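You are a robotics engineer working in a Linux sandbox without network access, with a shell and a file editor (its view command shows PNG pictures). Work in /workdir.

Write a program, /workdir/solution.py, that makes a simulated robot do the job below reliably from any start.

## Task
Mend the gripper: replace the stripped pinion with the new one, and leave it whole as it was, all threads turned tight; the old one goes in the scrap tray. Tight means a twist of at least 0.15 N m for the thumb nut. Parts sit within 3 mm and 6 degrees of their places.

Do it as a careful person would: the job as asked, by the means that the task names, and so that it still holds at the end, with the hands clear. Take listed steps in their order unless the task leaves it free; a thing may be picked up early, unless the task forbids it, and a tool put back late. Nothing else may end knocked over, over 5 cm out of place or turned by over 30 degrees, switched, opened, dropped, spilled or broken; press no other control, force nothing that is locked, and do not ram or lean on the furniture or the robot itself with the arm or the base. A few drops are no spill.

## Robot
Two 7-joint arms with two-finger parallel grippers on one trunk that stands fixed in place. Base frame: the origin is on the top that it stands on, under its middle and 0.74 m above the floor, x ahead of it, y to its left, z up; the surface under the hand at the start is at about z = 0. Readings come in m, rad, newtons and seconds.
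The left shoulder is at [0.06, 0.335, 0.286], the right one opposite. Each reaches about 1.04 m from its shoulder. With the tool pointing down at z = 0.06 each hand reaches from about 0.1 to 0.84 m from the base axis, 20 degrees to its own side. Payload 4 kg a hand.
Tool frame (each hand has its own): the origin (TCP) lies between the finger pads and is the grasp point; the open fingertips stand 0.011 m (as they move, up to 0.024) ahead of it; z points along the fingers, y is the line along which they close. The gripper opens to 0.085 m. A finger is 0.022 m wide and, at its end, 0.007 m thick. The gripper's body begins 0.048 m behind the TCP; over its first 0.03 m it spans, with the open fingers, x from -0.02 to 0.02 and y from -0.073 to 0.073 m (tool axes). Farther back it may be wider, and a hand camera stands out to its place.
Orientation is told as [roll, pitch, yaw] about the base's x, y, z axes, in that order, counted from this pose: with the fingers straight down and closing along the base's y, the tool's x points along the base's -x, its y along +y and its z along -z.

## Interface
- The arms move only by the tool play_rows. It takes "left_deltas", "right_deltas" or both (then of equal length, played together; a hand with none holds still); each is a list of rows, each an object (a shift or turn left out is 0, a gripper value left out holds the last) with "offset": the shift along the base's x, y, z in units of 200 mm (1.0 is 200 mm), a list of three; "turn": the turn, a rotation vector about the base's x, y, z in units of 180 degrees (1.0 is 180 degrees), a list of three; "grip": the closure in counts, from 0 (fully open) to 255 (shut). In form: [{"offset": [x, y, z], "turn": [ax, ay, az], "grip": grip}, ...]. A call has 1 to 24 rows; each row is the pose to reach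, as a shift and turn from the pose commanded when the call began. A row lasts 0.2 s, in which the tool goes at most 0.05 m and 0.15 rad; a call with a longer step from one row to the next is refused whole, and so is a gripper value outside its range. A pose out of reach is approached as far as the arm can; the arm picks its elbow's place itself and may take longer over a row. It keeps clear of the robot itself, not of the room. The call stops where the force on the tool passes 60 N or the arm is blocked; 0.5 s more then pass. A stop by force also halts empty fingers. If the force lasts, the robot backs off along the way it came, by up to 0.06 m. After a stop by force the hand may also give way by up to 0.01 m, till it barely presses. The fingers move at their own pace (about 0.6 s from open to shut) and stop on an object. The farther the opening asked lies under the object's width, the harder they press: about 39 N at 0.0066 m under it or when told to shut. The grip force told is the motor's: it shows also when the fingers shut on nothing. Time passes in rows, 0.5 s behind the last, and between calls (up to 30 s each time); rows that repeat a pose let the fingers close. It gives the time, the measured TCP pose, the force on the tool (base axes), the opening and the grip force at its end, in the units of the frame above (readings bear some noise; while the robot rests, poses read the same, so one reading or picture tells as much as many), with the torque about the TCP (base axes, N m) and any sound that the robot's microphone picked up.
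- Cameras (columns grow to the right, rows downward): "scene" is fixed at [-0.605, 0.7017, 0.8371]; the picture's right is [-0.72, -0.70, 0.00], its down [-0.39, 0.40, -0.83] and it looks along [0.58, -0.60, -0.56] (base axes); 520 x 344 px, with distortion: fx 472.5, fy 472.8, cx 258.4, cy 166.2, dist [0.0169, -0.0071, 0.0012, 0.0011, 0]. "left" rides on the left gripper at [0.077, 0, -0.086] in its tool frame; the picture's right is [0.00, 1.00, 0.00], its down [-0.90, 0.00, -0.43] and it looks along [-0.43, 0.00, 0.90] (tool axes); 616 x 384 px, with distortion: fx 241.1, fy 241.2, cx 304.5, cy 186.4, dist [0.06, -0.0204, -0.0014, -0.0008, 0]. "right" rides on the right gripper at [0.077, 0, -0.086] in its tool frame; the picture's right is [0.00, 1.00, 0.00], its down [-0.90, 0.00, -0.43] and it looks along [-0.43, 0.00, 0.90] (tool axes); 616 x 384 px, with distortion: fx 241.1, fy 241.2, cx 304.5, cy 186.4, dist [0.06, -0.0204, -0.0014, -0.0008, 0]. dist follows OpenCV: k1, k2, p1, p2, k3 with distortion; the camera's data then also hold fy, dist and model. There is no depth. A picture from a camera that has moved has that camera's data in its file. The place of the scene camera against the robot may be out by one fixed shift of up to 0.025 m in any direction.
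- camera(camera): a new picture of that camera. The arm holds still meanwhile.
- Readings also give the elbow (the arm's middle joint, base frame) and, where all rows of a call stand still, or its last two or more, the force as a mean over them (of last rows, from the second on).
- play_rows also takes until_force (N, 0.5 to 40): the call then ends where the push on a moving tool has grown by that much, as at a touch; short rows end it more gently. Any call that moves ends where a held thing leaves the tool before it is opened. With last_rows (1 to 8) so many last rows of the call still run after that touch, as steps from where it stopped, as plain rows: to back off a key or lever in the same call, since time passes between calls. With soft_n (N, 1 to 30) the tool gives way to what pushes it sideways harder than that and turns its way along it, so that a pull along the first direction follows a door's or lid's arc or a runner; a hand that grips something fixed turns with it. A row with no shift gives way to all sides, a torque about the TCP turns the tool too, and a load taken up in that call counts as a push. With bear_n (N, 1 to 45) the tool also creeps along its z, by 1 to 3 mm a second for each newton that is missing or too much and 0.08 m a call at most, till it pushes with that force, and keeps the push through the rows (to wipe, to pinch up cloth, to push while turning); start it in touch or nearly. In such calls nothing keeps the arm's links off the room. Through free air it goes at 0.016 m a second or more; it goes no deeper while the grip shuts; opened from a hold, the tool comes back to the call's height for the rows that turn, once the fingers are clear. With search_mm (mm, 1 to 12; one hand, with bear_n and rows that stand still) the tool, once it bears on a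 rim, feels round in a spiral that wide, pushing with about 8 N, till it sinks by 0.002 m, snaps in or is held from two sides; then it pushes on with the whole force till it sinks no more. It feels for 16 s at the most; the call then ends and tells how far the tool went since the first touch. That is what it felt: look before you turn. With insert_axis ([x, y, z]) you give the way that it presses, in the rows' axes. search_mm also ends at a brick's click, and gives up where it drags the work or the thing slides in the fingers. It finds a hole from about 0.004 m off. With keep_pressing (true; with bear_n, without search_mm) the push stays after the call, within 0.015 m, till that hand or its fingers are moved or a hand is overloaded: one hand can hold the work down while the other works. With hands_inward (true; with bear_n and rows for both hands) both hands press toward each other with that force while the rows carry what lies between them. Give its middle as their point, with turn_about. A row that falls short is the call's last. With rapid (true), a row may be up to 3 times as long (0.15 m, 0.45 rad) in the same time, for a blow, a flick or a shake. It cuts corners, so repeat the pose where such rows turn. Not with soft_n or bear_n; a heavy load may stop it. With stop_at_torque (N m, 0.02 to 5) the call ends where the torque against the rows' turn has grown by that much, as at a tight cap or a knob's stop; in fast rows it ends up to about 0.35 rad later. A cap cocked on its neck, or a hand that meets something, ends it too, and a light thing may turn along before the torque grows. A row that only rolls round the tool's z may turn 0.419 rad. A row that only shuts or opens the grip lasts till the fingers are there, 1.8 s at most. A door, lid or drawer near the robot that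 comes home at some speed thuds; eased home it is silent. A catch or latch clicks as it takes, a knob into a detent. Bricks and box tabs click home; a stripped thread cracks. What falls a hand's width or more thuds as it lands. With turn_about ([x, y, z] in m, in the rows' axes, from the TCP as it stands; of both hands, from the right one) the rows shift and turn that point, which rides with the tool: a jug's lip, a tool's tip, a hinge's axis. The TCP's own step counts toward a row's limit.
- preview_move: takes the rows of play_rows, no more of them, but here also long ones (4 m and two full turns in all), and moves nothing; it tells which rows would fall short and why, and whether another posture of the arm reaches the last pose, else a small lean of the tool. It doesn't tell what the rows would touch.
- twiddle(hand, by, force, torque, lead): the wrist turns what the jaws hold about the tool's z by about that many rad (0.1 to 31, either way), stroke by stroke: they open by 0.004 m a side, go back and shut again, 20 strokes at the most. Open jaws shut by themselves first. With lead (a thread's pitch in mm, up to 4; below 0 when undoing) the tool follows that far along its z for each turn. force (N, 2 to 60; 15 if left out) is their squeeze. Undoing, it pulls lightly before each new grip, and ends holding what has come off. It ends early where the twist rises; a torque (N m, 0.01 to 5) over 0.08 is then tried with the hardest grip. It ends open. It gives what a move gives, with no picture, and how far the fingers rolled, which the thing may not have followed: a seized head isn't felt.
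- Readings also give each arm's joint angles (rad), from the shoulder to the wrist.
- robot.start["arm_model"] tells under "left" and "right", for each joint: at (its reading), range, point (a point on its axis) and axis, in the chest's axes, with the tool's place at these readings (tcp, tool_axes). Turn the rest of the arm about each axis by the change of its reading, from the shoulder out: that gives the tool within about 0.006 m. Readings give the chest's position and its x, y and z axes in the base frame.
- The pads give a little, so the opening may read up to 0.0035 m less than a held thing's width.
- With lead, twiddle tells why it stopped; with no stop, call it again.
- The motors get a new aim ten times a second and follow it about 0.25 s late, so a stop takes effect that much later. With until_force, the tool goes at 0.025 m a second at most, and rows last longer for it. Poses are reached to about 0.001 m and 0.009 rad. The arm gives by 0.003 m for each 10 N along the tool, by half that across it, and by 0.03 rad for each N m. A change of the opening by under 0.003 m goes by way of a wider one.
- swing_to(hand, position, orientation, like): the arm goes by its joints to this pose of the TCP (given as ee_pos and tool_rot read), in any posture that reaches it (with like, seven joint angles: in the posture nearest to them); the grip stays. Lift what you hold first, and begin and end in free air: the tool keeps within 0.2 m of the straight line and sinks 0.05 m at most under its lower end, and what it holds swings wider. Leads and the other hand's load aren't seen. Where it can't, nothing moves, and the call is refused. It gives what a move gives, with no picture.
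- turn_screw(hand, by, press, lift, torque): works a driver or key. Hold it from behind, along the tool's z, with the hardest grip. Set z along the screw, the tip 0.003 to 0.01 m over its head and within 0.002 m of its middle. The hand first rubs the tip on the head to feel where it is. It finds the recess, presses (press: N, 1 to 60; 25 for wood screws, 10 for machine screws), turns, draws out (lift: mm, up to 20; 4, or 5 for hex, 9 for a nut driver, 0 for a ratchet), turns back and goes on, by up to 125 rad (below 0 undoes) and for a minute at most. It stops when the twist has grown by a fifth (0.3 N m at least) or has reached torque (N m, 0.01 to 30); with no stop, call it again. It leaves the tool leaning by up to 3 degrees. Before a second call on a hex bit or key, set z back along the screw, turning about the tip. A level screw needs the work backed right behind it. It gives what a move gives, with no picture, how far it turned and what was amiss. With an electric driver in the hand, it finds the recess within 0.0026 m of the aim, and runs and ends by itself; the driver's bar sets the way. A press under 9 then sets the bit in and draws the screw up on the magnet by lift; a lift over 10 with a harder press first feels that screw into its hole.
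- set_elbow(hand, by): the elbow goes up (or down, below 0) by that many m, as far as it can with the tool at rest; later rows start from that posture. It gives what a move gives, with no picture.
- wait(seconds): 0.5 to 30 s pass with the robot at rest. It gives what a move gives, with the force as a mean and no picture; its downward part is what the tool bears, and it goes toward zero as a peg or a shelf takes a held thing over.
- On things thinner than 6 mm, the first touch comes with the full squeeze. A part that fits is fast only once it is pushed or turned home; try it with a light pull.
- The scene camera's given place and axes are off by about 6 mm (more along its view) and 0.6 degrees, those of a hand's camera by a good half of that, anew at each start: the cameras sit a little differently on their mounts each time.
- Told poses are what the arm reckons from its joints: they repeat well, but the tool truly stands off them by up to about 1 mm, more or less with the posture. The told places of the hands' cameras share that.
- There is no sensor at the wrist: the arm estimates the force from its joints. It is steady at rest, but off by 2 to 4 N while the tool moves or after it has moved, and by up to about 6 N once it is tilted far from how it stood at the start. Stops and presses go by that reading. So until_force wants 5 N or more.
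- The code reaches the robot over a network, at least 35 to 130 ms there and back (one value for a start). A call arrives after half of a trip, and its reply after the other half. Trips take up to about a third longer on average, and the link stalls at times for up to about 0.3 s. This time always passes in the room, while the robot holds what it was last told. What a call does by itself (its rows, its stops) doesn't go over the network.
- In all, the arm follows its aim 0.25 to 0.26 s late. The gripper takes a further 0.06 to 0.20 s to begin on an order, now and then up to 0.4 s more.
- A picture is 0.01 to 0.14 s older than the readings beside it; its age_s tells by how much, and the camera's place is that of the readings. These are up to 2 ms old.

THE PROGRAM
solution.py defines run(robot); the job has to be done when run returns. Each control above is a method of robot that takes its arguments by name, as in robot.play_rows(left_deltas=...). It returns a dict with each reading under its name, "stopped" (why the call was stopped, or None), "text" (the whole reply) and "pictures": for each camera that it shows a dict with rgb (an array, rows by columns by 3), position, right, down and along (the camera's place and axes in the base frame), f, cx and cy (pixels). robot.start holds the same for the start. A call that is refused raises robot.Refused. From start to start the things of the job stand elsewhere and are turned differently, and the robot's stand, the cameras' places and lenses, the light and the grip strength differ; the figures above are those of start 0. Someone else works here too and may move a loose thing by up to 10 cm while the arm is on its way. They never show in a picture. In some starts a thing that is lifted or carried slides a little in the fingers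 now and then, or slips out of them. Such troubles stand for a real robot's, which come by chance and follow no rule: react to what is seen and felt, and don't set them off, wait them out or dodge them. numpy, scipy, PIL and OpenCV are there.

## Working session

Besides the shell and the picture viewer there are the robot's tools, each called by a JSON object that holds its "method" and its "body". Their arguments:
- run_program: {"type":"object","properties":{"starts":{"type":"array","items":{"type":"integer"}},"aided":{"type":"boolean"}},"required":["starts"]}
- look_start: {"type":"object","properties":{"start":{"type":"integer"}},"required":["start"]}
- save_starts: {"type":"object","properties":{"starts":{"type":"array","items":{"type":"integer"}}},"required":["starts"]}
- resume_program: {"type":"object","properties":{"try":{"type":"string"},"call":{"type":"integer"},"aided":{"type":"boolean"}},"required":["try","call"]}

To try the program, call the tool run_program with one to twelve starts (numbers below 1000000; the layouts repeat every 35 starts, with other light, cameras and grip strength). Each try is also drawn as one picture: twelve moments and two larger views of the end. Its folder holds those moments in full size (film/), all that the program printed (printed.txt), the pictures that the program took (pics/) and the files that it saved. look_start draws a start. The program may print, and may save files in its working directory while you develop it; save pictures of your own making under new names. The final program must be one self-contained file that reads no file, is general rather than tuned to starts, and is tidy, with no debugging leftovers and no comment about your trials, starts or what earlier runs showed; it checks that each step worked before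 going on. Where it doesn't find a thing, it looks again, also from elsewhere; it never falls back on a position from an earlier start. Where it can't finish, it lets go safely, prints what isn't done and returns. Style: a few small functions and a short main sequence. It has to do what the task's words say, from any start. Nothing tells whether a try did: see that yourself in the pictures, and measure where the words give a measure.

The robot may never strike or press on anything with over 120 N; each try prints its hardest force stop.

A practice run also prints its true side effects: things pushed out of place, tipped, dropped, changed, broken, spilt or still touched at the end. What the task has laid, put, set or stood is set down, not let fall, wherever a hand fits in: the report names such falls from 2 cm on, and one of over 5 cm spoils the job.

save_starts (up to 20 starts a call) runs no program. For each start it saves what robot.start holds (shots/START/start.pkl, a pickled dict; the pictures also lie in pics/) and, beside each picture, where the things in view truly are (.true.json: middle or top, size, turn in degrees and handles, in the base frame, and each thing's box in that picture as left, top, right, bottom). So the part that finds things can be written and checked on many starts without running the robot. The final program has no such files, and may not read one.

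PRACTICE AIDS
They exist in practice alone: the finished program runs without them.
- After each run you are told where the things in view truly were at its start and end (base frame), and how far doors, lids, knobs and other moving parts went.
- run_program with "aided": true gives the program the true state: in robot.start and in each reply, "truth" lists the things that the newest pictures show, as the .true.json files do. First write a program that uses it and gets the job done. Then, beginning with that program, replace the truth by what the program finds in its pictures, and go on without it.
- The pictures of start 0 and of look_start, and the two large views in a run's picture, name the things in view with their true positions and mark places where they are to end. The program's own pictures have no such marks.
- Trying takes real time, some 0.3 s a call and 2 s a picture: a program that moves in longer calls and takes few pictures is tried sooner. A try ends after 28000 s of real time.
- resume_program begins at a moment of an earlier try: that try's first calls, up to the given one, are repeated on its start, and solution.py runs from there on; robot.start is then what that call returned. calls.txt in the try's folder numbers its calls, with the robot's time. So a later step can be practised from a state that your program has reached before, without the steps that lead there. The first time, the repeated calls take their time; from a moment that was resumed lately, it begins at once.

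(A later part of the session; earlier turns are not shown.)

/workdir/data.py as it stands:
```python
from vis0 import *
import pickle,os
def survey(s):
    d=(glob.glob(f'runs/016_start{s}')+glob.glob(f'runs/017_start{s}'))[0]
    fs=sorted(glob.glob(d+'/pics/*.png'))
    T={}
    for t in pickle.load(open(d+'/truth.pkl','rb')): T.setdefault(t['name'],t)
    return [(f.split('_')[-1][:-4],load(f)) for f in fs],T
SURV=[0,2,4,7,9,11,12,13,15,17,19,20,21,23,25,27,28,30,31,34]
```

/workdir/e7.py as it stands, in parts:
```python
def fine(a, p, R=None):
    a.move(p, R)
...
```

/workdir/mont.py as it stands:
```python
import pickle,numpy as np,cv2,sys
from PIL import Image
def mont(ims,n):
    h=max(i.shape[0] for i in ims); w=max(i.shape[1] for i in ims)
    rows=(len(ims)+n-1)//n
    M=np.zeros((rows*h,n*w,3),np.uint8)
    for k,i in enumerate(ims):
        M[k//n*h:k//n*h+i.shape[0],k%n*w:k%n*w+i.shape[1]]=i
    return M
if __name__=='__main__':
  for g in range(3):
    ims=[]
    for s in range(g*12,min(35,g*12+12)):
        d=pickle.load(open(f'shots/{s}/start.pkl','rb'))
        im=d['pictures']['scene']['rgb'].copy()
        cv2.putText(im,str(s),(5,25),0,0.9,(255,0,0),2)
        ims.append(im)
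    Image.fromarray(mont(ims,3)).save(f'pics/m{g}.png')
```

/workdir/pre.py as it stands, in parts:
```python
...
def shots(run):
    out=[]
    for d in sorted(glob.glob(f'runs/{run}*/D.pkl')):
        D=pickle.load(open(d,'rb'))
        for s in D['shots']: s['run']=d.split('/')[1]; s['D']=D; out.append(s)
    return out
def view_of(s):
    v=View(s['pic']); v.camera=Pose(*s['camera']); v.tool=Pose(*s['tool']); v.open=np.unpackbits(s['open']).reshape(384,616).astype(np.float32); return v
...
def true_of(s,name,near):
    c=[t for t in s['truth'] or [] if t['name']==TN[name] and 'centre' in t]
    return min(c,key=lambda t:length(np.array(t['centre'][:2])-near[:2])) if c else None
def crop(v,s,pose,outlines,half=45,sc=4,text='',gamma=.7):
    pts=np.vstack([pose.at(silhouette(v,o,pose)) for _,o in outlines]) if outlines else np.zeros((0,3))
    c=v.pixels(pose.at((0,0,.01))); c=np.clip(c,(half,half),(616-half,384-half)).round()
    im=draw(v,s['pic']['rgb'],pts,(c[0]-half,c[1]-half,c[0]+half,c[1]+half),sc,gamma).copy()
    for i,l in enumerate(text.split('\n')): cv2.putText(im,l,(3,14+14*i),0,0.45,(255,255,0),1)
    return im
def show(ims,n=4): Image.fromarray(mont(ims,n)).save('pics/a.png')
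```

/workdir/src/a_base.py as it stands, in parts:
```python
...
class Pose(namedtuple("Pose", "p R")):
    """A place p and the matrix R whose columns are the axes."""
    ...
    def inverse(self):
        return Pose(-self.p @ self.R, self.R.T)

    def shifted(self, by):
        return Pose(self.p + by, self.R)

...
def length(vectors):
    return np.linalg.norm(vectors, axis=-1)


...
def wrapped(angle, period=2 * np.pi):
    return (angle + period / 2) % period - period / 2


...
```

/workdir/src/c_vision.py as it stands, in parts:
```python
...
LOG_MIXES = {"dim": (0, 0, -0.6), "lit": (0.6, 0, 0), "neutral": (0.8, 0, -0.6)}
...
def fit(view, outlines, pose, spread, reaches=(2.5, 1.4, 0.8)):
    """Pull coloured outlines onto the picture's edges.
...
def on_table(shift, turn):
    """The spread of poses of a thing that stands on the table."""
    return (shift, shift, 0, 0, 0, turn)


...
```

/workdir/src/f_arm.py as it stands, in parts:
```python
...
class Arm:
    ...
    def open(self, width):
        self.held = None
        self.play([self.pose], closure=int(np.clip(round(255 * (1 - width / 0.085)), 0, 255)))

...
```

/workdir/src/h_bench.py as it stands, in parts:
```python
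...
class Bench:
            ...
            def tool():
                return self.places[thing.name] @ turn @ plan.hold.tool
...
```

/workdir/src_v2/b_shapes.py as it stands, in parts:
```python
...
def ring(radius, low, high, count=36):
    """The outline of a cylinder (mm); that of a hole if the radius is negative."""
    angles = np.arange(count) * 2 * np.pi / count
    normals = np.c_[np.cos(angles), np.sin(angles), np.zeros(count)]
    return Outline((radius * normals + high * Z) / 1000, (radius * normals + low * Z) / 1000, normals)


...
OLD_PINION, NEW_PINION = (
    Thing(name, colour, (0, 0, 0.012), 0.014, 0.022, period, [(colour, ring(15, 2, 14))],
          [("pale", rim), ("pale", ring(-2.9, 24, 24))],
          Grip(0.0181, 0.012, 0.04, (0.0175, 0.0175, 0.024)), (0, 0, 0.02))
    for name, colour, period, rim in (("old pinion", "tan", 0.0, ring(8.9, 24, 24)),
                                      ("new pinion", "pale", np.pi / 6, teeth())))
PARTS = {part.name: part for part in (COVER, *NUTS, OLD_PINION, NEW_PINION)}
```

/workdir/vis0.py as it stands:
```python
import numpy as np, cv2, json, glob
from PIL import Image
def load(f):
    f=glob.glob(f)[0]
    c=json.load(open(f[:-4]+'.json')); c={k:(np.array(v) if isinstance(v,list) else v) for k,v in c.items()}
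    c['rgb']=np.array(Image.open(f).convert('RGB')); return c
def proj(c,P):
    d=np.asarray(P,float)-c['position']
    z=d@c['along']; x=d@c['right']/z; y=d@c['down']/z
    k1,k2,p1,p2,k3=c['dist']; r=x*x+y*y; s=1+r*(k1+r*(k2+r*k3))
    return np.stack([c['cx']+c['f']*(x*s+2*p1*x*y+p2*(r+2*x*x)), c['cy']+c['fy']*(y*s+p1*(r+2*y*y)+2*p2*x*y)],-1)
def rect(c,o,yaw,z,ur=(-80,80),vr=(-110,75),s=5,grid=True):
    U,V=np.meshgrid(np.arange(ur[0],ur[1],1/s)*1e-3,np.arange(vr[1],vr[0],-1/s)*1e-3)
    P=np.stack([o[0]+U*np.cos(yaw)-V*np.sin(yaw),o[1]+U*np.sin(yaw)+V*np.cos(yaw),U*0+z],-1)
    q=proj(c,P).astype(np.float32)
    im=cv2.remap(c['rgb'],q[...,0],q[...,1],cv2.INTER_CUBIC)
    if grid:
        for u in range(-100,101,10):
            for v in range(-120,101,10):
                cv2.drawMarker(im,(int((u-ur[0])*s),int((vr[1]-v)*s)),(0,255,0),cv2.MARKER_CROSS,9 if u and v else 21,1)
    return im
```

```bash
cd /workdir && python3 w.py 029 | cut -c1-150
```

```text
runs/029_start14/log.txt
==== screw the first thumb nut tight t=6
    1.1 {0.3}      Mz [0.16, 0.18, 0.13] nut z 0.047 dnut 1.08 body -109 Fz 7.8 w 0.0231
    1.1 {0.3}      Mz [0.25, 0.31, 0.12] nut z 0.047 dnut 1.01 body -109 Fz 9.2 w 0.0231
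    1.1 {0.3} STOP Mz [0.24, 0.07, 0.19] nut z 0.047 dnut 0.17 body -109 Fz 2.3 w 0.0231
    1.1 {0.3} STOP Mz [0.0, 0.01, 0.16] nut z 0.047 dnut 0.00 body -109 Fz 1.0 w 0.0231
    1.1 {0.3} STOP Mz [0.03, 0.08, 0.12] nut z 0.047 dnut -0.02 body -108 Fz 0.0 w 0.0231
==== screw the second thumb nut tight t=
    1.1 {0.3}      Mz [0.0, 0.19, 0.2] nut z 0.047 dnut 1.08 body -109 Fz 11.7 w 0.0241
    1.1 {0.3} STOP Mz [0.21, 0.09, 0.1] nut z 0.047 dnut 0.66 body -109 Fz 1.9 w 0.0231
    1.1 {0.3} STOP Mz [0.03, -0.02, -0.01] nut z 0.047 dnut 0.02 body -108 Fz 1.0 w 0.0238
    1.1 {0.3} STOP Mz [0.08, -0.01, 0.14] nut z 0.047 dnut 0.00 body -108 Fz 0.3 w 0.0241
runs/029_start15/log.txt
==== screw the first thumb nut tight t=5
    1.1 {0.3}      Mz [-0.01, -0.05, -0.11] nut z 0.047 dnut 1.12 body -123 Fz 9.8 w 0.0232
    1.1 {0.3} STOP Mz [-0.04, -0.12, -0.1] nut z 0.047 dnut 0.68 body -123 Fz 0.8 w 0.0232
    1.1 {0.3} STOP Mz [-0.05, 0.03, 0.02] nut z 0.047 dnut 0.05 body -123 Fz 1.5 w 0.0236
    1.1 {0.3} STOP Mz [-0.06, -0.02, -0.03] nut z 0.047 dnut 0.00 body -123 Fz 0.2 w 0.0232
==== screw the second thumb nut tight t=
    1.1 {0.3}      Mz [0.05, -0.05, -0.08] nut z 0.047 dnut 1.01 body -123 Fz 9.6 w 0.0232
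    1.1 {0.3} STOP Mz [-0.09, -0.08, -0.04] nut z 0.047 dnut 0.73 body -123 Fz 0.0 w 0.0236
    1.1 {0.3} STOP Mz [0.07, -0.05, -0.07] nut z 0.047 dnut 0.00 body -123 Fz 1.4 w 0.0236
    1.1 {0.3} STOP Mz [0.03, -0.06, -0.14] nut z 0.047 dnut 0.02 body -123 Fz 0.0 w 0.0232
runs/029_start23/log.txt
==== screw the first thumb nut tight t=6
    1.1 {0.3}      Mz [0.03, 0.11, 0.09] nut z 0.047 dnut 1.08 body 89 Fz 12.2 w 0.0232
    1.1 {0.3} STOP Mz [0.13, -0.02, 0.09] nut z 0.047 dnut 0.59 body 89 Fz 3.6 w 0.0232
    1.1 {0.3} STOP Mz [0.18, 0.05, 0.17] nut z 0.047 dnut 0.05 body 89 Fz 2.2 w 0.0232
    1.1 {0.3} STOP Mz [0.11, 0.07, 0.2] nut z 0.047 dnut -0.02 body 89 Fz 3.2 w 0.0232
==== screw the second thumb nut tight t=
    1.1 {0.3}      Mz [0.11, 0.06, 0.06] nut z 0.047 dnut 1.12 body 88 Fz 12.2 w 0.0236
    1.1 {0.3}      Mz [0.21, 0.22, 0.11] nut z 0.047 dnut 1.10 body 88 Fz 9.9 w 0.0232
    1.1 {0.3} STOP Mz [0.19, 0.17, 0.13] nut z 0.047 dnut 0.12 body 88 Fz 0.2 w 0.0232
    1.1 {0.3} STOP Mz [0.17, 0.09, 0.2] nut z 0.047 dnut 0.09 body 88 Fz 2.1 w 0.0236
    1.1 {0.3} STOP Mz [0.15, 0.17, 0.15] nut z 0.047 dnut 0.00 body 88 Fz 2.1 w 0.0232
runs/029_start27/log.txt
runs/029_start3/log.txt
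==== screw the first thumb nut tight t=5
    1.1 {0.3}      Mz [0.01, 0.14, 0.07] nut z 0.047 dnut 1.08 body -116 Fz 11.8 w 0.0239
    1.1 {0.3} STOP Mz [0.13, 0.01, 0.12] nut z 0.047 dnut 0.52 body -116 Fz -0.9 w 0.0232
    1.1 {0.3} STOP Mz [0.06, 0.07, 0.16] nut z 0.047 dnut -0.02 body -115 Fz 1.6 w 0.0232
    1.1 {0.3} STOP Mz [0.1, 0.07, 0.14] nut z 0.047 dnut 0.05 body -115 Fz -0.5 w 0.0232
==== screw the second thumb nut tight t=
    1.1 {0.3}      Mz [0.05, 0.09, 0.1] nut z 0.047 dnut 1.10 body -119 Fz 14.4 w 0.0239
    1.1 {0.3} STOP Mz [0.17, 0.09, 0.16] nut z 0.047 dnut 0.61 body -119 Fz 1.7 w 0.0232
    1.1 {0.3} STOP Mz [0.12, -0.01, 0.12] nut z 0.047 dnut 0.03 body -119 Fz 0.8 w 0.0232
    1.1 {0.3} STOP Mz [0.04, 0.03, 0.15] nut z 0.047 dnut 0.05 body -119 Fz 1.3 w 0.0232
runs/029_start30/log.txt
==== screw the first thumb nut tight t=7
    1.1 {0.3}      Mz [-0.05, -0.06, -0.05] nut z 0.047 dnut 1.12 body 107 Fz 6.9 w 0.023
    1.1 {0.3}      Mz [-0.19, 0.03, -0.02] nut z 0.047 dnut 1.10 body 108 Fz 5.6 w 0.023
    1.1 {0.3} STOP Mz [-0.06, -0.11, 0.04] nut z 0.047 dnut 0.47 body 108 Fz -0.8 w 0.023
    1.1 {0.3} STOP Mz [-0.11, -0.19, -0.02] nut z 0.047 dnut 0.12 body 107 Fz 0.2 w 0.0237
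    1.1 {0.3} STOP Mz [0.07, -0.05, -0.08] nut z 0.047 dnut 0.02 body 107 Fz -0.3 w 0.0237
==== screw the second thumb nut tight t=
    1.1 {0.3}      Mz [-0.14, -0.08, -0.02] nut z 0.047 dnut 1.10 body 106 Fz 8.1 w 0.024
    1.1 {0.3}      Mz [-0.05, 0.02, 0.0] nut z 0.047 dnut 1.10 body 106 Fz 10.3 w 0.0237
    1.1 {0.3} STOP Mz [0.1, -0.03, 0.01] nut z 0.047 dnut 0.52 body 106 Fz 0.6 w 0.0237
    1.1 {0.3} STOP Mz [-0.16, -0.11, -0.07] nut z 0.047 dnut 0.02 body 106 Fz 1.0 w 0.0237
    1.1 {0.3} STOP Mz [-0.07, -0.15, 0.07] nut z 0.047 dnut 0.00 body 106 Fz 0.9 w 0.0237
runs/029_start8/log.txt
==== screw the first thumb nut tight t=5
    1.1 {0.3}      Mz [-0.13, 0.01, -0.04] nut z 0.047 dnut 1.10 body -89 Fz 2.1 w 0.0239
    1.1 {0.3}      Mz [-0.12, 0.04, -0.08] nut z 0.047 dnut 0.66 body -89 Fz 2.8 w 0.0239
    1.1 {0.3} STOP Mz [-0.12, -0.19, -0.12] nut z 0.047 dnut 0.02 body -89 Fz 0.3 w 0.0231
    1.1 {0.3} STOP Mz [-0.05, -0.04, -0.02] nut z 0.047 dnut 0.02 body -89 Fz -0.8 w 0.0235
    1.1 {0.3} STOP Mz [-0.09, -0.08, -0.04] nut z 0.047 dnut 0.00 body -89 Fz 0.7 w 0.0235
==== screw the second thumb nut tight t=
    1.1 {0.3}      Mz [0.03, -0.2, -0.2] nut z 0.047 dnut 1.08 body -91 Fz 2.1 w 0.0231
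    1.1 {0.3}      Mz [-0.04, -0.11, -0.19] nut z 0.047 dnut 1.03 body -91 Fz 1.7 w 0.0231
    1.1 {0.3}      Mz [-0.13, 0.05, -0.11] nut z 0.047 dnut 0.28 body -92 Fz 4.0 w 0.0239
    1.1 {0.3}      Mz [-0.15, 0.05, -0.15] nut z 0.047 dnut 0.03 body -92 Fz 1.5 w 0.0239
    1.1 {0.3}      Mz [-0.07, 0.08, -0.14] nut z 0.047 dnut 0.02 body -92 Fz 3.0 w 0.0239
    1.1 {0.3}      Mz [-0.14, 0.01, -0.14] nut z 0.047 dnut 0.03 body -92 Fz 1.3 w 0.0235
    1.1 {0.3} STOP Mz [-0.01, -0.03, -0.01] nut z 0.047 dnut 0.02 body -92 Fz -0.1 w 0.0235
    1.1 {0.3} STOP Mz [-0.07, -0.12, -0.07] nut z 0.047 dnut 0.02 body -92 Fz -0.5 w 0.0235
    1.1 {0.3}      Mz [0.03, 0.2, -0.05] nut z 0.047 dnut 0.02 body -92 Fz -0.6 w 0.0235
    1.1 {0.3}      Mz [-0.09, 0.12, -0.2] nut z 0.047 dnut 0.02 body -92 Fz 1.1 w 0.0235
    1.1 {0.3} STOP Mz [-0.14, -0.02, 0.05] nut z 0.047 dnut 0.02 body -92 Fz -1.2 w 0.0235
runs/029_start9/log.txt
==== screw the first thumb nut tight t=6
    1.1 {0.3}      Mz [-0.04, -0.01, -0.06] nut z 0.047 dnut 1.10 body -111 Fz 4.4 w 0.0237
    1.1 {0.3} STOP Mz [-0.04, -0.04, 0.08] nut z 0.047 dnut 0.68 body -111 Fz 1.9 w 0.0232
    1.1 {0.3} STOP Mz [0.06, -0.02, 0.04] nut z 0.047 dnut 0.02 body -111 Fz 1.4 w 0.0232
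    1.1 {0.3} STOP Mz [0.04, -0.01, 0.05] nut z 0.047 dnut 0.07 body -111 Fz 2.5 w 0.0237
==== screw the second thumb nut tight t=
    1.1 {0.3}      Mz [0.03, 0.12, 0.02] nut z 0.047 dnut 1.12 body -111 Fz 2.9 w 0.0237
    1.1 {0.3} STOP Mz [-0.03, -0.1, -0.01] nut z 0.047 dnut 0.63 body -111 Fz 0.8 w 0.0232
    1.1 {0.3} STOP Mz [0.08, -0.02, 0.04] nut z 0.047 dnut 0.00 body -111 Fz 1.1 w 0.0232
    1.1 {0.3}      Mz [0.05, 0.03, -0.13] nut z 0.047 dnut 0.16 body -111 Fz 2.8 w 0.024
    1.1 {0.3} STOP Mz [-0.02, -0.08, 0.07] nut z 0.047 dnut 0.00 body -111 Fz 1.0 w 0.0232
```

```bash
cd /workdir && cat > t.py <<'E'
from pre import *
S=[s for s in shots('029') if s['held'] and s['held'][0]=='new pinion' and s['step'].startswith('fit')]
ims=[]
for s in S:
    v=view_of(s); v.open[:]=1
    pose=v.tool@Pose(*s['held'][1]).inverse()
    seen,sh=fit(v,NEW_PINION.fine[-1:],pose,on_table(.005,0))
    ims.append(crop(v,s,seen,NEW_PINION.fine[-1:],half=50,sc=3,text=f"{s['run']} {s['n']}\n{((seen.p-pose.p)@v.tool.R*1000).round(1)} {sh:.2f}",gamma=1))
show(ims,4)
E
python3 t.py
```

```text
(no output)
```

View /workdir/pics/a.png

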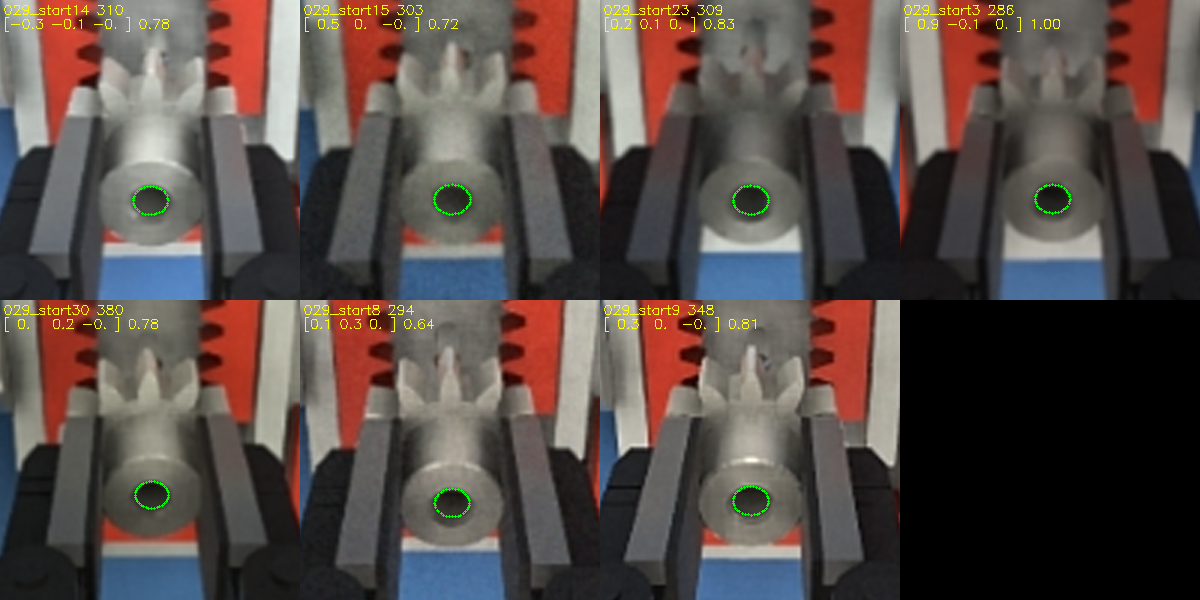

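```bash
cd /workdir && sed -i "s/ and s\['step'\].startswith('fit')\]/ and s['run'].endswith('27')]/" t.py && python3 t.py
```

```text
(no output)
```

View /workdir/pics/a.png

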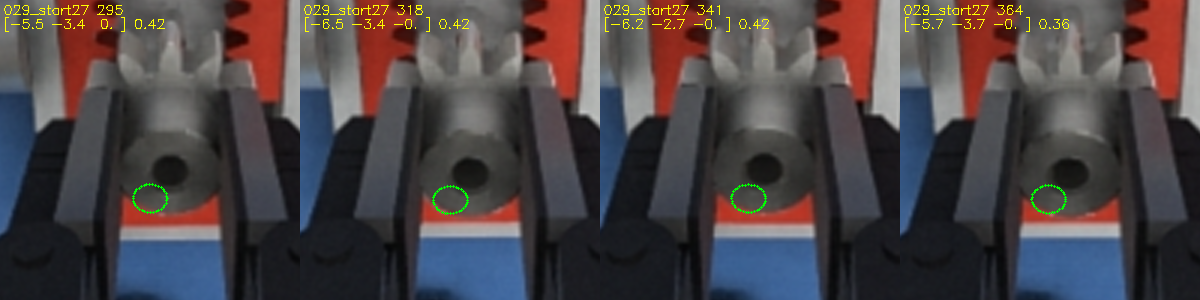

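```bash
cd /workdir && cat > t.py <<'E'
from pre import *
LOG_MIXES['green']=(0,.6,0); LOG_MIXES['grey']=(.2,.2,.2)
S=[s for r in ('024','025','029') for s in shots(r) if s['held'] and s['held'][0]=='new pinion']
for s in S:
    v=view_of(s); v.open[:]=1
    pose=v.tool@Pose(*s['held'][1]).inverse()
    out=[]
    for c in ('pale','lit','green','grey'):
        seen,sh=fit(v,[(c,ring(-2.9,24,24))],pose,on_table(.005,0))
        seen2,sh2=fit(v,NEW_PINION.fine,seen,on_table(0,np.pi/12))
        out.append(f"{((seen.p-pose.p)@v.tool.R*1000).round(1)[:2]} {sh:.2f} {wrapped(seen2.yaw-pose.yaw):.2f} {sh2:.2f}")
    print(s['run'],s['n'],' | '.join(out))
E
python3 t.py
```

```text
024_start12 234 [-0.5  0.2] 0.53 0.01 0.31 | [-0.5  0.2] 1.00 0.01 0.30 | [-0.5  0.1] 1.00 0.01 0.29 | [-0.5  0.2] 1.00 0.01 0.30
024_start17 240 [0.3 0.1] 0.92 0.01 0.46 | [0.2 0.1] 0.94 0.01 0.46 | [0.2 0.1] 0.92 0.01 0.46 | [0.2 0.1] 0.92 0.01 0.46
024_start2 209 [ 0.1 -0. ] 0.58 -0.00 0.33 | [ 0.  -0.1] 1.00 -0.01 0.35 | [ 0. -0.] 1.00 -0.01 0.34 | [ 0. -0.] 1.00 -0.01 0.35
024_start20 248 [-0.8  0.2] 0.47 -0.02 0.24 | [-0.9  0.2] 0.86 -0.02 0.27 | [-1.   0.2] 0.89 -0.01 0.26 | [-1.   0.2] 0.89 -0.01 0.26
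024_start4 210 [ 0. -0.] 0.72 -0.02 0.38 | [-0.1  0. ] 1.00 -0.02 0.38 | [-0.1  0. ] 1.00 -0.02 0.38 | [-0.1  0. ] 1.00 -0.02 0.38
024_start7 220 [ 0.6 -0.1] 0.72 -0.01 0.39 | [ 0.5 -0.1] 0.81 -0.01 0.41 | [ 0.5 -0.1] 0.83 -0.01 0.41 | [ 0.5 -0.1] 0.81 -0.01 0.41
025_start0 260 [0.1 0.2] 0.72 -0.15 0.39 | [0.  0.2] 0.92 -0.15 0.44 | [0.  0.1] 0.92 -0.15 0.44 | [0.  0.2] 0.92 -0.15 0.44
025_start1 210 [0.5 0.1] 1.00 0.01 0.46 | [0.5 0.1] 1.00 0.02 0.46 | [0.5 0.1] 1.00 0.01 0.45 | [0.5 0.1] 1.00 0.01 0.45
025_start10 225 [-0.5 -0.1] 0.86 -0.01 0.41 | [-0.6 -0.1] 1.00 -0.01 0.42 | [-0.6 -0.1] 1.00 -0.02 0.42 | [-0.6 -0.1] 1.00 -0.01 0.42
025_start11 212 [0.1 0.1] 0.83 -0.00 0.45 | [-0.1  0.1] 1.00 -0.01 0.49 | [-0.1  0.1] 1.00 -0.00 0.48 | [-0.1  0.1] 1.00 -0.00 0.48
025_start13 232 [1.1 0. ] 0.89 0.05 0.42 | [1.1 0. ] 1.00 0.05 0.43 | [1.1 0. ] 1.00 0.04 0.43 | [1.1 0. ] 1.00 0.05 0.43
025_start14 224 [1.7 0.1] 0.83 0.01 0.42 | [1.6 0.1] 0.97 0.00 0.46 | [1.6 0.1] 1.00 0.00 0.45 | [1.6 0.1] 1.00 0.00 0.45
025_start5 222 [-0.   0.2] 0.61 0.01 0.32 | [-0.1  0.2] 0.81 0.01 0.33 | [-0.1  0.2] 0.83 0.01 0.33 | [-0.1  0.2] 0.83 0.01 0.33
025_start6 224 [0.5 0.1] 0.64 0.02 0.36 | [0.4 0.1] 0.75 0.01 0.36 | [0.4 0.1] 0.75 0.00 0.36 | [0.4 0.1] 0.78 0.01 0.36
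025_start8 224 [ 0.  -0.1] 0.64 -0.01 0.36 | [-0.1 -0. ] 0.72 -0.01 0.36 | [-0.1 -0. ] 0.72 -0.01 0.35 | [-0.1 -0. ] 0.72 -0.01 0.35
025_start9 434 [ 0.7 -0. ] 0.69 0.02 0.38 | [ 0.6 -0. ] 0.89 0.02 0.38 | [ 0.7 -0. ] 0.92 0.02 0.38 | [ 0.7 -0. ] 0.89 0.02 0.38
029_start14 310 [-0.3 -0.1] 0.78 -0.01 0.39 | [-0.4 -0.1] 0.83 -0.01 0.41 | [-0.4 -0.1] 0.83 -0.01 0.41 | [-0.4 -0.1] 0.83 -0.01 0.40
029_start15 303 [0.5 0. ] 0.72 0.01 0.39 | [0.4 0.1] 0.86 0.01 0.40 | [0.5 0.1] 0.86 0.01 0.41 | [0.5 0.1] 0.86 0.01 0.41
029_start23 309 [0.2 0.1] 0.83 -0.01 0.39 | [0.1 0. ] 1.00 -0.01 0.40 | [0.1 0. ] 0.97 -0.01 0.40 | [0.1 0. ] 1.00 -0.01 0.41
029_start27 295 [-5.5 -3.4] 0.42 0.23 0.23 | [0.2 0. ] 1.00 -0.01 0.43 | [0.2 0. ] 1.00 -0.01 0.43 | [ 0.2 -0. ] 1.00 -0.01 0.43
029_start27 318 [-6.5 -3.4] 0.42 0.21 0.21 | [-0.9  0. ] 1.00 -0.01 0.34 | [-0.9  0. ] 1.00 -0.02 0.34 | [-0.9  0. ] 1.00 -0.01 0.32
029_start27 341 [-6.2 -2.7] 0.42 0.18 0.23 | [-0.1  0. ] 1.00 0.00 0.45 | [-0.1  0. ] 1.00 0.01 0.45 | [-0.1  0. ] 1.00 0.00 0.45
029_start27 364 [-5.7 -3.7] 0.36 0.23 0.20 | [-0.4 -0. ] 1.00 -0.01 0.32 | [-0.4 -0. ] 1.00 -0.01 0.31 | [-0.4 -0. ] 1.00 -0.01 0.32
029_start3 286 [ 0.9 -0.1] 1.00 0.01 0.44 | [ 0.8 -0.1] 1.00 0.01 0.45 | [ 0.8 -0.1] 1.00 0.01 0.45 | [ 0.8 -0.1] 1.00 0.01 0.44
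029_start30 380 [0.  0.2] 0.78 0.02 0.46 | [-0.1  0.2] 0.89 0.02 0.47 | [-0.1  0.2] 0.89 0.02 0.47 | [-0.1  0.2] 0.86 0.02 0.47
029_start8 294 [0.1 0.3] 0.64 0.02 0.42 | [-0.   0.2] 0.81 0.02 0.43 | [-0.   0.2] 0.78 0.01 0.43 | [-0.   0.2] 0.81 0.02 0.44
029_start9 348 [0.3 0. ] 0.81 0.03 0.41 | [0.3 0. ] 0.94 0.03 0.41 | [0.3 0.1] 0.97 0.03 0.41 | [0.3 0.1] 0.94 0.03 0.41
```

```bash
cd /workdir && grep -n -B8 -A22 'SETBACK' runs/029_start23/log.txt | sed -E 's/, /,/g; s/0\././g' | cut -c1-260
```

```text
324-  #322 t572.9 play_ l  p[.3494,-.0357,.0679] r[-.002,.0,1.6] w.0616 g0 F[.8,1.7,.9] Mz.13 q7 .466 
325-  #323 pic left gripper [.243,-.174,.025] y92 short ra[.304,-.153,.025] y92 long rac[.285,-.192,.025] y92 new pini[.25,-.173,.032] y62 window c[.349,-.036,.005] y92 thumb nu[.253,-.309,.007] y-28 thumb nu[.253,-.036,.007] y-31 stripped[.322,-.418,.016] y90
326-     spot cover [ .3492 -.0351  .    ] -> [ .3485 -.035   .    ] 91.6
327-  #324 t574.0 play_ l  p[.3483,-.0346,.0536] r[-.002,.0,1.598] w.0616 g0 F[1.7,2.2,1.0] Mz.19 q7 .457 
328-  #325 t575.9 play_ l {'until_force': 6} p[.3489,-.0354,.0228] r[-.001,.0,1.6] w.0616 g0 F[1.3,1.8,1.8] Mz.13 q7 .443 
329-  #326 t577.4 play_ l  p[.3486,-.0351,.023] r[-.002,.0,1.599] w.0456 g39 F[1.3,1.7,1.7] Mz.04 q7 .445 
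330-  #327 t578.7 play_ l  p[.3483,-.0351,.0832] r[.002,-.003,1.601] w.0456 g39 F[2.0,1.5,-.2] Mz.0 q7 .468 
331-  #329 t58.7 play_ l  p[.2566,-.1621,.0823] r[.0,-.005,1.599] w.0 g30 F[1.0,1.4,.4] Mz.1 q7 .204 {'stopped': 'stopped in row 6 (left hand): the held thing left the tool; the commanded pose is now the measured one','stopped in row 6 (left hand)': 'the held 
332:==== SETBACK the cover slipped out of the fingers t=58.7 cpu=27 fitter=left
333-  #330 t581.6 play_ l  p[.2571,-.1618,.0822] r[.0,-.005,1.601] w.008 g0 F[1.3,.8,.7] Mz.06 q7 .204 
334-  #331 t582.5 play_ l  p[.2576,-.1618,.1099] r[.0,-.005,1.601] w.008 g0 F[1.3,.9,-.7] Mz.12 q7 .211 
335-  #333 t583.8 play_ l  p[.2564,-.1618,.2005] r[.004,-.003,1.953] w.008 g0 F[-.4,.3,.0] Mz.06 q7 -.068 
336-  #334 pic left gripper [.243,-.174,.025] y92 short ra[.304,-.153,.025] y92 long rac[.285,-.192,.025] y92 new pini[.25,-.173,.032] y62 window c[.328,-.064,.005] y92 thumb nu[.253,-.309,.007] y-28 thumb nu[.253,-.036,.007] y-31 stripped[.322,-.418,.016] y90
337-  #335 t585.7 play_ l  p[.2567,-.1619,.2] r[.003,-.006,1.951] w.0624 g0 F[-.2,.3,1.1] Mz.09 q7 -.066 
338-  #337 t587.2 play_ l  p[.3281,-.0614,.1032] r[.0,-.003,1.591] w.0624 g0 F[-.3,1.3,1.3] Mz.08 q7 .419 
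339-  #338 pic left gripper [.243,-.174,.025] y92 short ra[.304,-.153,.025] y92 long rac[.285,-.192,.025] y92 new pini[.25,-.173,.032] y62 window c[.328,-.064,.005] y92 thumb nu[.253,-.309,.007] y-28 thumb nu[.253,-.036,.007] y-31 stripped[.322,-.418,.016] y90
340-     spot cover [ .3283 -.0619  .    ] -> [ .3281 -.0643  .    ] 91.7
341-  #339 t588.3 play_ l  p[.3286,-.0643,.0684] r[-.002,-.002,1.604] w.0624 g0 F[1.2,1.2,1.4] Mz.15 q7 .391 
342-  #340 pic left gripper [.243,-.174,.025] y92 short ra[.304,-.153,.025] y92 long rac[.285,-.192,.025] y92 new pini[.25,-.173,.032] y62 window c[.328,-.064,.005] y92 thumb nu[.253,-.309,.007] y-28 thumb nu[.253,-.036,.007] y-31 stripped[.322,-.418,.016] y90
343-     spot cover [ .3281 -.0643  .    ] -> [ .3275 -.0635  .    ] 91.9
344-  #341 t589.9 play_ l  p[.3286,-.0647,.1107] r[-.002,.0,1.604] w.0624 g0 F[.5,1.9,-1.0] Mz-.02 q7 .407 
345-  #343 t591.0 play_ l  p[.2488,-.1398,.1145] r[-.002,-.003,1.597] w.0624 g0 F[1.9,2.3,.8] Mz.07 q7 .204 
346-  #344 pic left gripper [.243,-.174,.025] y92 short ra[.304,-.153,.025] y92 long rac[.285,-.192,.025] y92 new pini[.25,-.173,.032] y62 window c[.328,-.064,.005] y92 thumb nu[.253,-.309,.007] y-28 thumb nu[.253,-.036,.007] y-31 stripped[.322,-.418,.016] y90
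347-     spot gripper [ .2496 -.1726  .    ] -> [ .2496 -.1728  .    ] 91.5
348-  #345 t592.1 play_ l  p[.2491,-.1395,.1145] r[.0,.0,1.597] w.0624 g0 F[1.4,2.3,1.0] Mz.06 q7 .208 
349-  #347 t593.4 play_ l  p[.3276,-.0628,.1037] r[.002,.002,1.604] w.0624 g0 F[-.2,.8,-.6] Mz.12 q7 .401 
350-  #348 pic left gripper [.243,-.174,.025] y92 short ra[.304,-.153,.025] y92 long rac[.285,-.192,.025] y92 new pini[.25,-.173,.032] y62 window c[.328,-.064,.005] y92 thumb nu[.253,-.309,.007] y-28 thumb nu[.253,-.036,.007] y-31 stripped[.322,-.418,.016] y90
351-     spot cover [ .3275 -.0635  .    ] -> [ .328 -.064  .   ] 91.8
352-  #349 t594.5 play_ l  p[.3283,-.0646,.0681] r[.0,.0,1.604] w.0624 g0 F[.4,2.2,1.4] Mz.11 q7 .384 
353-  #350 pic left gripper [.243,-.174,.025] y92 short ra[.304,-.153,.025] y92 long rac[.285,-.192,.025] y92 new pini[.25,-.173,.032] y62 window c[.328,-.064,.005] y92 thumb nu[.253,-.309,.007] y-28 thumb nu[.253,-.036,.007] y-31 stripped[.322,-.418,.016] y90
354-     spot cover [ .328 -.064  .   ] -> [ .3277 -.0637  .    ] 91.9
```

```bash
cd /workdir && cat > t.py <<'E'
from pre import *
S=[s for r in ('024','025','029') for s in shots(r) if 'spot' in s and 'pinion' in s['spot'][0] and s['spot'][2]]
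R={}
for s in S:
    name,guess,res=s['spot']; th=PARTS[name]; v=view_of(s); res=Pose(*res)
    t=true_of(s,name,res.p)
    for c in ('pale','lit'):
        th2=th._replace(fine=[th.fine[0],(c,th.fine[1][1])])
        start=res.shifted([.002,-.002,0])
        p,sh=fit(v,th2.fine,start,on_table(.005,th.period/2))
        e=length(p.p[:2]-t['centre'][:2])*1000 if t else np.nan
        R.setdefault((name,c),[]).append((e,sh,np.degrees(wrapped(p.yaw-np.radians(t['yaw']),np.pi/6)) if t and th.period else 0))
for k,v in R.items():
    v=np.array(v); print(k,len(v),'err',np.nanpercentile(v[:,0],[50,90,100]),'share',np.percentile(v[:,1],[0,10,50]),'yaw',np.percentile(abs(v[:,2]),[50,90,100]))
E
python3 t.py
```

```text
('old pinion', 'pale') 33 err [ 0.79  1.23 43.73] share [0.96 0.99 1.  ] yaw [0. 0. 0.]
('old pinion', 'lit') 33 err [ 0.79  1.22 43.76] share [0.96 0.99 1.  ] yaw [0. 0. 0.]
('new pinion', 'pale') 93 err [ 0.64  1.53 14.45] share [0.89 0.9  0.96] yaw [0.26 0.53 1.02]
('new pinion', 'lit') 93 err [ 0.64  1.54 14.48] share [0.89 0.9  0.96] yaw [0.25 0.52 1.07]
```

```bash
cd /workdir && grep -l 'left the tool' runs/*/log.txt runs/*/printed.txt runs/*/calls.txt 2>/dev/null; for f in $(grep -l 'left the tool' runs/*/log.txt); do echo $f; grep -B4 -m1 'left the tool' $f | sed -E 's/, /,/g; s/0\././g' | cut -c1-170;  grep -B400 -m1 'left the tool' $f | grep '====' | tail -1; done; cat >> t.py <<'E'
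for s in S:
    name,guess,res=s['spot']; res=Pose(*res); t=true_of(s,name,res.p)
    if t and length(res.p[:2]-t['centre'][:2])>.003: print(s['run'],s['n'],name,res.p*1000,t['centre'],t.get('tilt'))
E
python3 t.py | tail -5
```

```text
runs/021_start23/log.txt
runs/021_start4/log.txt
runs/025_start6/log.txt
runs/029_start23/log.txt
runs/015_start41/printed.txt
runs/015_start5/printed.txt
runs/021_start23/log.txt
  #125 t493.1 play_ l  p[.2469,-.1766,.0837] r[-.002,.002,1.702] w.0516 F[.7,1.7,1.0] Mz.05 q7 -.436 
  #126 t494.8 play_ l {'until_force': 6} p[.2463,-.1769,.0542] r[-.002,.002,1.702] w.0516 F[1.9,1.2,1.5] Mz.19 q7 -.468 
  #127 t496.2 play_ l  p[.2464,-.1773,.055] r[.0,.002,1.7] w.0456 F[.8,1.8,2.9] Mz.14 q7 -.463 
  #128 t497.8 play_ l  p[.2467,-.1767,.0834] r[.0,.004,1.7] w.0456 F[.8,.4,.1] Mz-.03 q7 -.436 
  #130 t50.2 play_ l  p[.3219,-.0741,.0836] r[-.011,-.005,1.704] w.0048 F[.6,.4,-.1] Mz.07 q7 -.332 {'stopped': 'stopped in row 6 (left hand): the held thing left the too
==== take off the cover t=489.4 cpu=11 fitter=left
runs/021_start4/log.txt
  #122 t487.3 play_ l  p[.1674,-.0601,.0836] r[.0,-.003,2.866] w.0521 F[.5,.1,-.4] Mz.06 q7 -1.742 
  #123 t489.2 play_ l {'until_force': 6} p[.1669,-.0602,.0551] r[-.002,.0,2.864] w.0521 F[-.2,-.9,1.3] Mz.26 q7 -1.789 
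  #124 t49.9 play_ l  p[.1672,-.0608,.0562] r[-.005,.0,2.866] w.0456 F[-.6,.4,4.7] Mz.17 q7 -1.787 
  #125 t492.6 play_ l  p[.167,-.0606,.0828] r[-.004,.002,2.867] w.0456 F[1.0,.0,-1.7] Mz.13 q7 -1.749 
  #127 t496.9 play_ l  p[.0519,-.1138,.0826] r[.004,-.004,1.318] w.0 F[-1.1,-1.6,-1.9] Mz.06 q7 -.639 {'stopped': 'stopped in row 14 (left hand): the held thing left the 
==== take off the cover t=482.4 cpu=14 fitter=left
runs/025_start6/log.txt
  #423 t1056.6 play_ l  p[.2686,-.3247,.0596] r[.0,.002,2.468] w.0423 F[-2.2,-1.0,.9] Mz.0 q7 -.286 
  #424 t1058.6 play_ l {'until_force': 6} p[.2679,-.3246,.0289] r[.0,.002,2.47] w.0423 F[-1.6,-.3,.0] Mz.03 q7 -.269 
  #425 t1059.8 play_ l  p[.268,-.3247,.0292] r[.002,.002,2.47] w.024 F[-2.1,.5,-.2] Mz.0 q7 -.269 
  #426 t1061.3 play_ l  p[.2689,-.3242,.0899] r[.002,.002,2.47] w.0228 F[-.3,-.6,1.1] Mz-.06 q7 -.3 
  #428 t1062.5 play_ l  p[.2688,-.3246,.0894] r[.002,.002,2.47] w.0 F[-1.6,-.4,.4] Mz.1 q7 -.302 {'stopped': 'stopped in row 1 (left hand): the held thing left the tool; 
==== screw the second thumb nut tight t=1048.7 cpu=36 fitter=left
runs/029_start23/log.txt
  #324 t574.0 play_ l  p[.3483,-.0346,.0536] r[-.002,.0,1.598] w.0616 g0 F[1.7,2.2,1.0] Mz.19 q7 .457 
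  #325 t575.9 play_ l {'until_force': 6} p[.3489,-.0354,.0228] r[-.001,.0,1.6] w.0616 g0 F[1.3,1.8,1.8] Mz.13 q7 .443 
  #326 t577.4 play_ l  p[.3486,-.0351,.023] r[-.002,.0,1.599] w.0456 g39 F[1.3,1.7,1.7] Mz.04 q7 .445 
  #327 t578.7 play_ l  p[.3483,-.0351,.0832] r[.002,-.003,1.601] w.0456 g39 F[2.0,1.5,-.2] Mz.0 q7 .468 
  #329 t58.7 play_ l  p[.2566,-.1621,.0823] r[.0,-.005,1.599] w.0 g30 F[1.0,1.4,.4] Mz.1 q7 .204 {'stopped': 'stopped in row 6 (left hand): the held thing left the tool; 
==== put the cover back t=568.2 cpu=26 fitter=left
('new pinion', 'pale') 93 err [ 0.64  1.53 14.45] share [0.89 0.9  0.96] yaw [0.26 0.53 1.02]
('new pinion', 'lit') 93 err [ 0.64  1.54 14.48] share [0.89 0.9  0.96] yaw [0.25 0.52 1.07]
025_start9 394 new pinion [ -47.09 -551.92    0.  ] [-0.047, -0.562, 0.012] 0
029_start14 256 old pinion [ 288.81 -104.01    0.  ] [0.301, -0.146, 0.012] 0
029_start9 297 new pinion [ -49.94 -514.59    0.  ] [-0.051, -0.529, 0.013] 2
```

```bash
cd /workdir && sed -i 's/\[("pale", rim), ("pale", ring(-2.9, 24, 24))\]/[("pale", rim), ("lit", ring(-2.9, 24, 24))]/' src/b_shapes.py && cat > t.py <<'E'
from pre import *
ims=[]
for run in ('029_start14','029_start30'):
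  S=[s for s in shots(run) if 'spot' in s and s['spot'][0]=='gripper']
  seen=set()
  for s in S:
    k=s['step'][:22]
    if k in seen or k.startswith(('take off the second','screw the second','screw the first')): continue
    seen.add(k)
    v=view_of(s); P=Pose(*s['spot'][2])
    ims.append(crop(v,s,P.shifted(.025*Z),[],half=100,sc=1.5,text=k,gamma=1))
show(ims,6)
E
sed -i 's/def crop(v,s,pose,outlines,half=45,sc=4/def crop(v,s,pose,outlines,half=45,sc=4/' pre.py; python3 t.py
```

```text
(no output)
```

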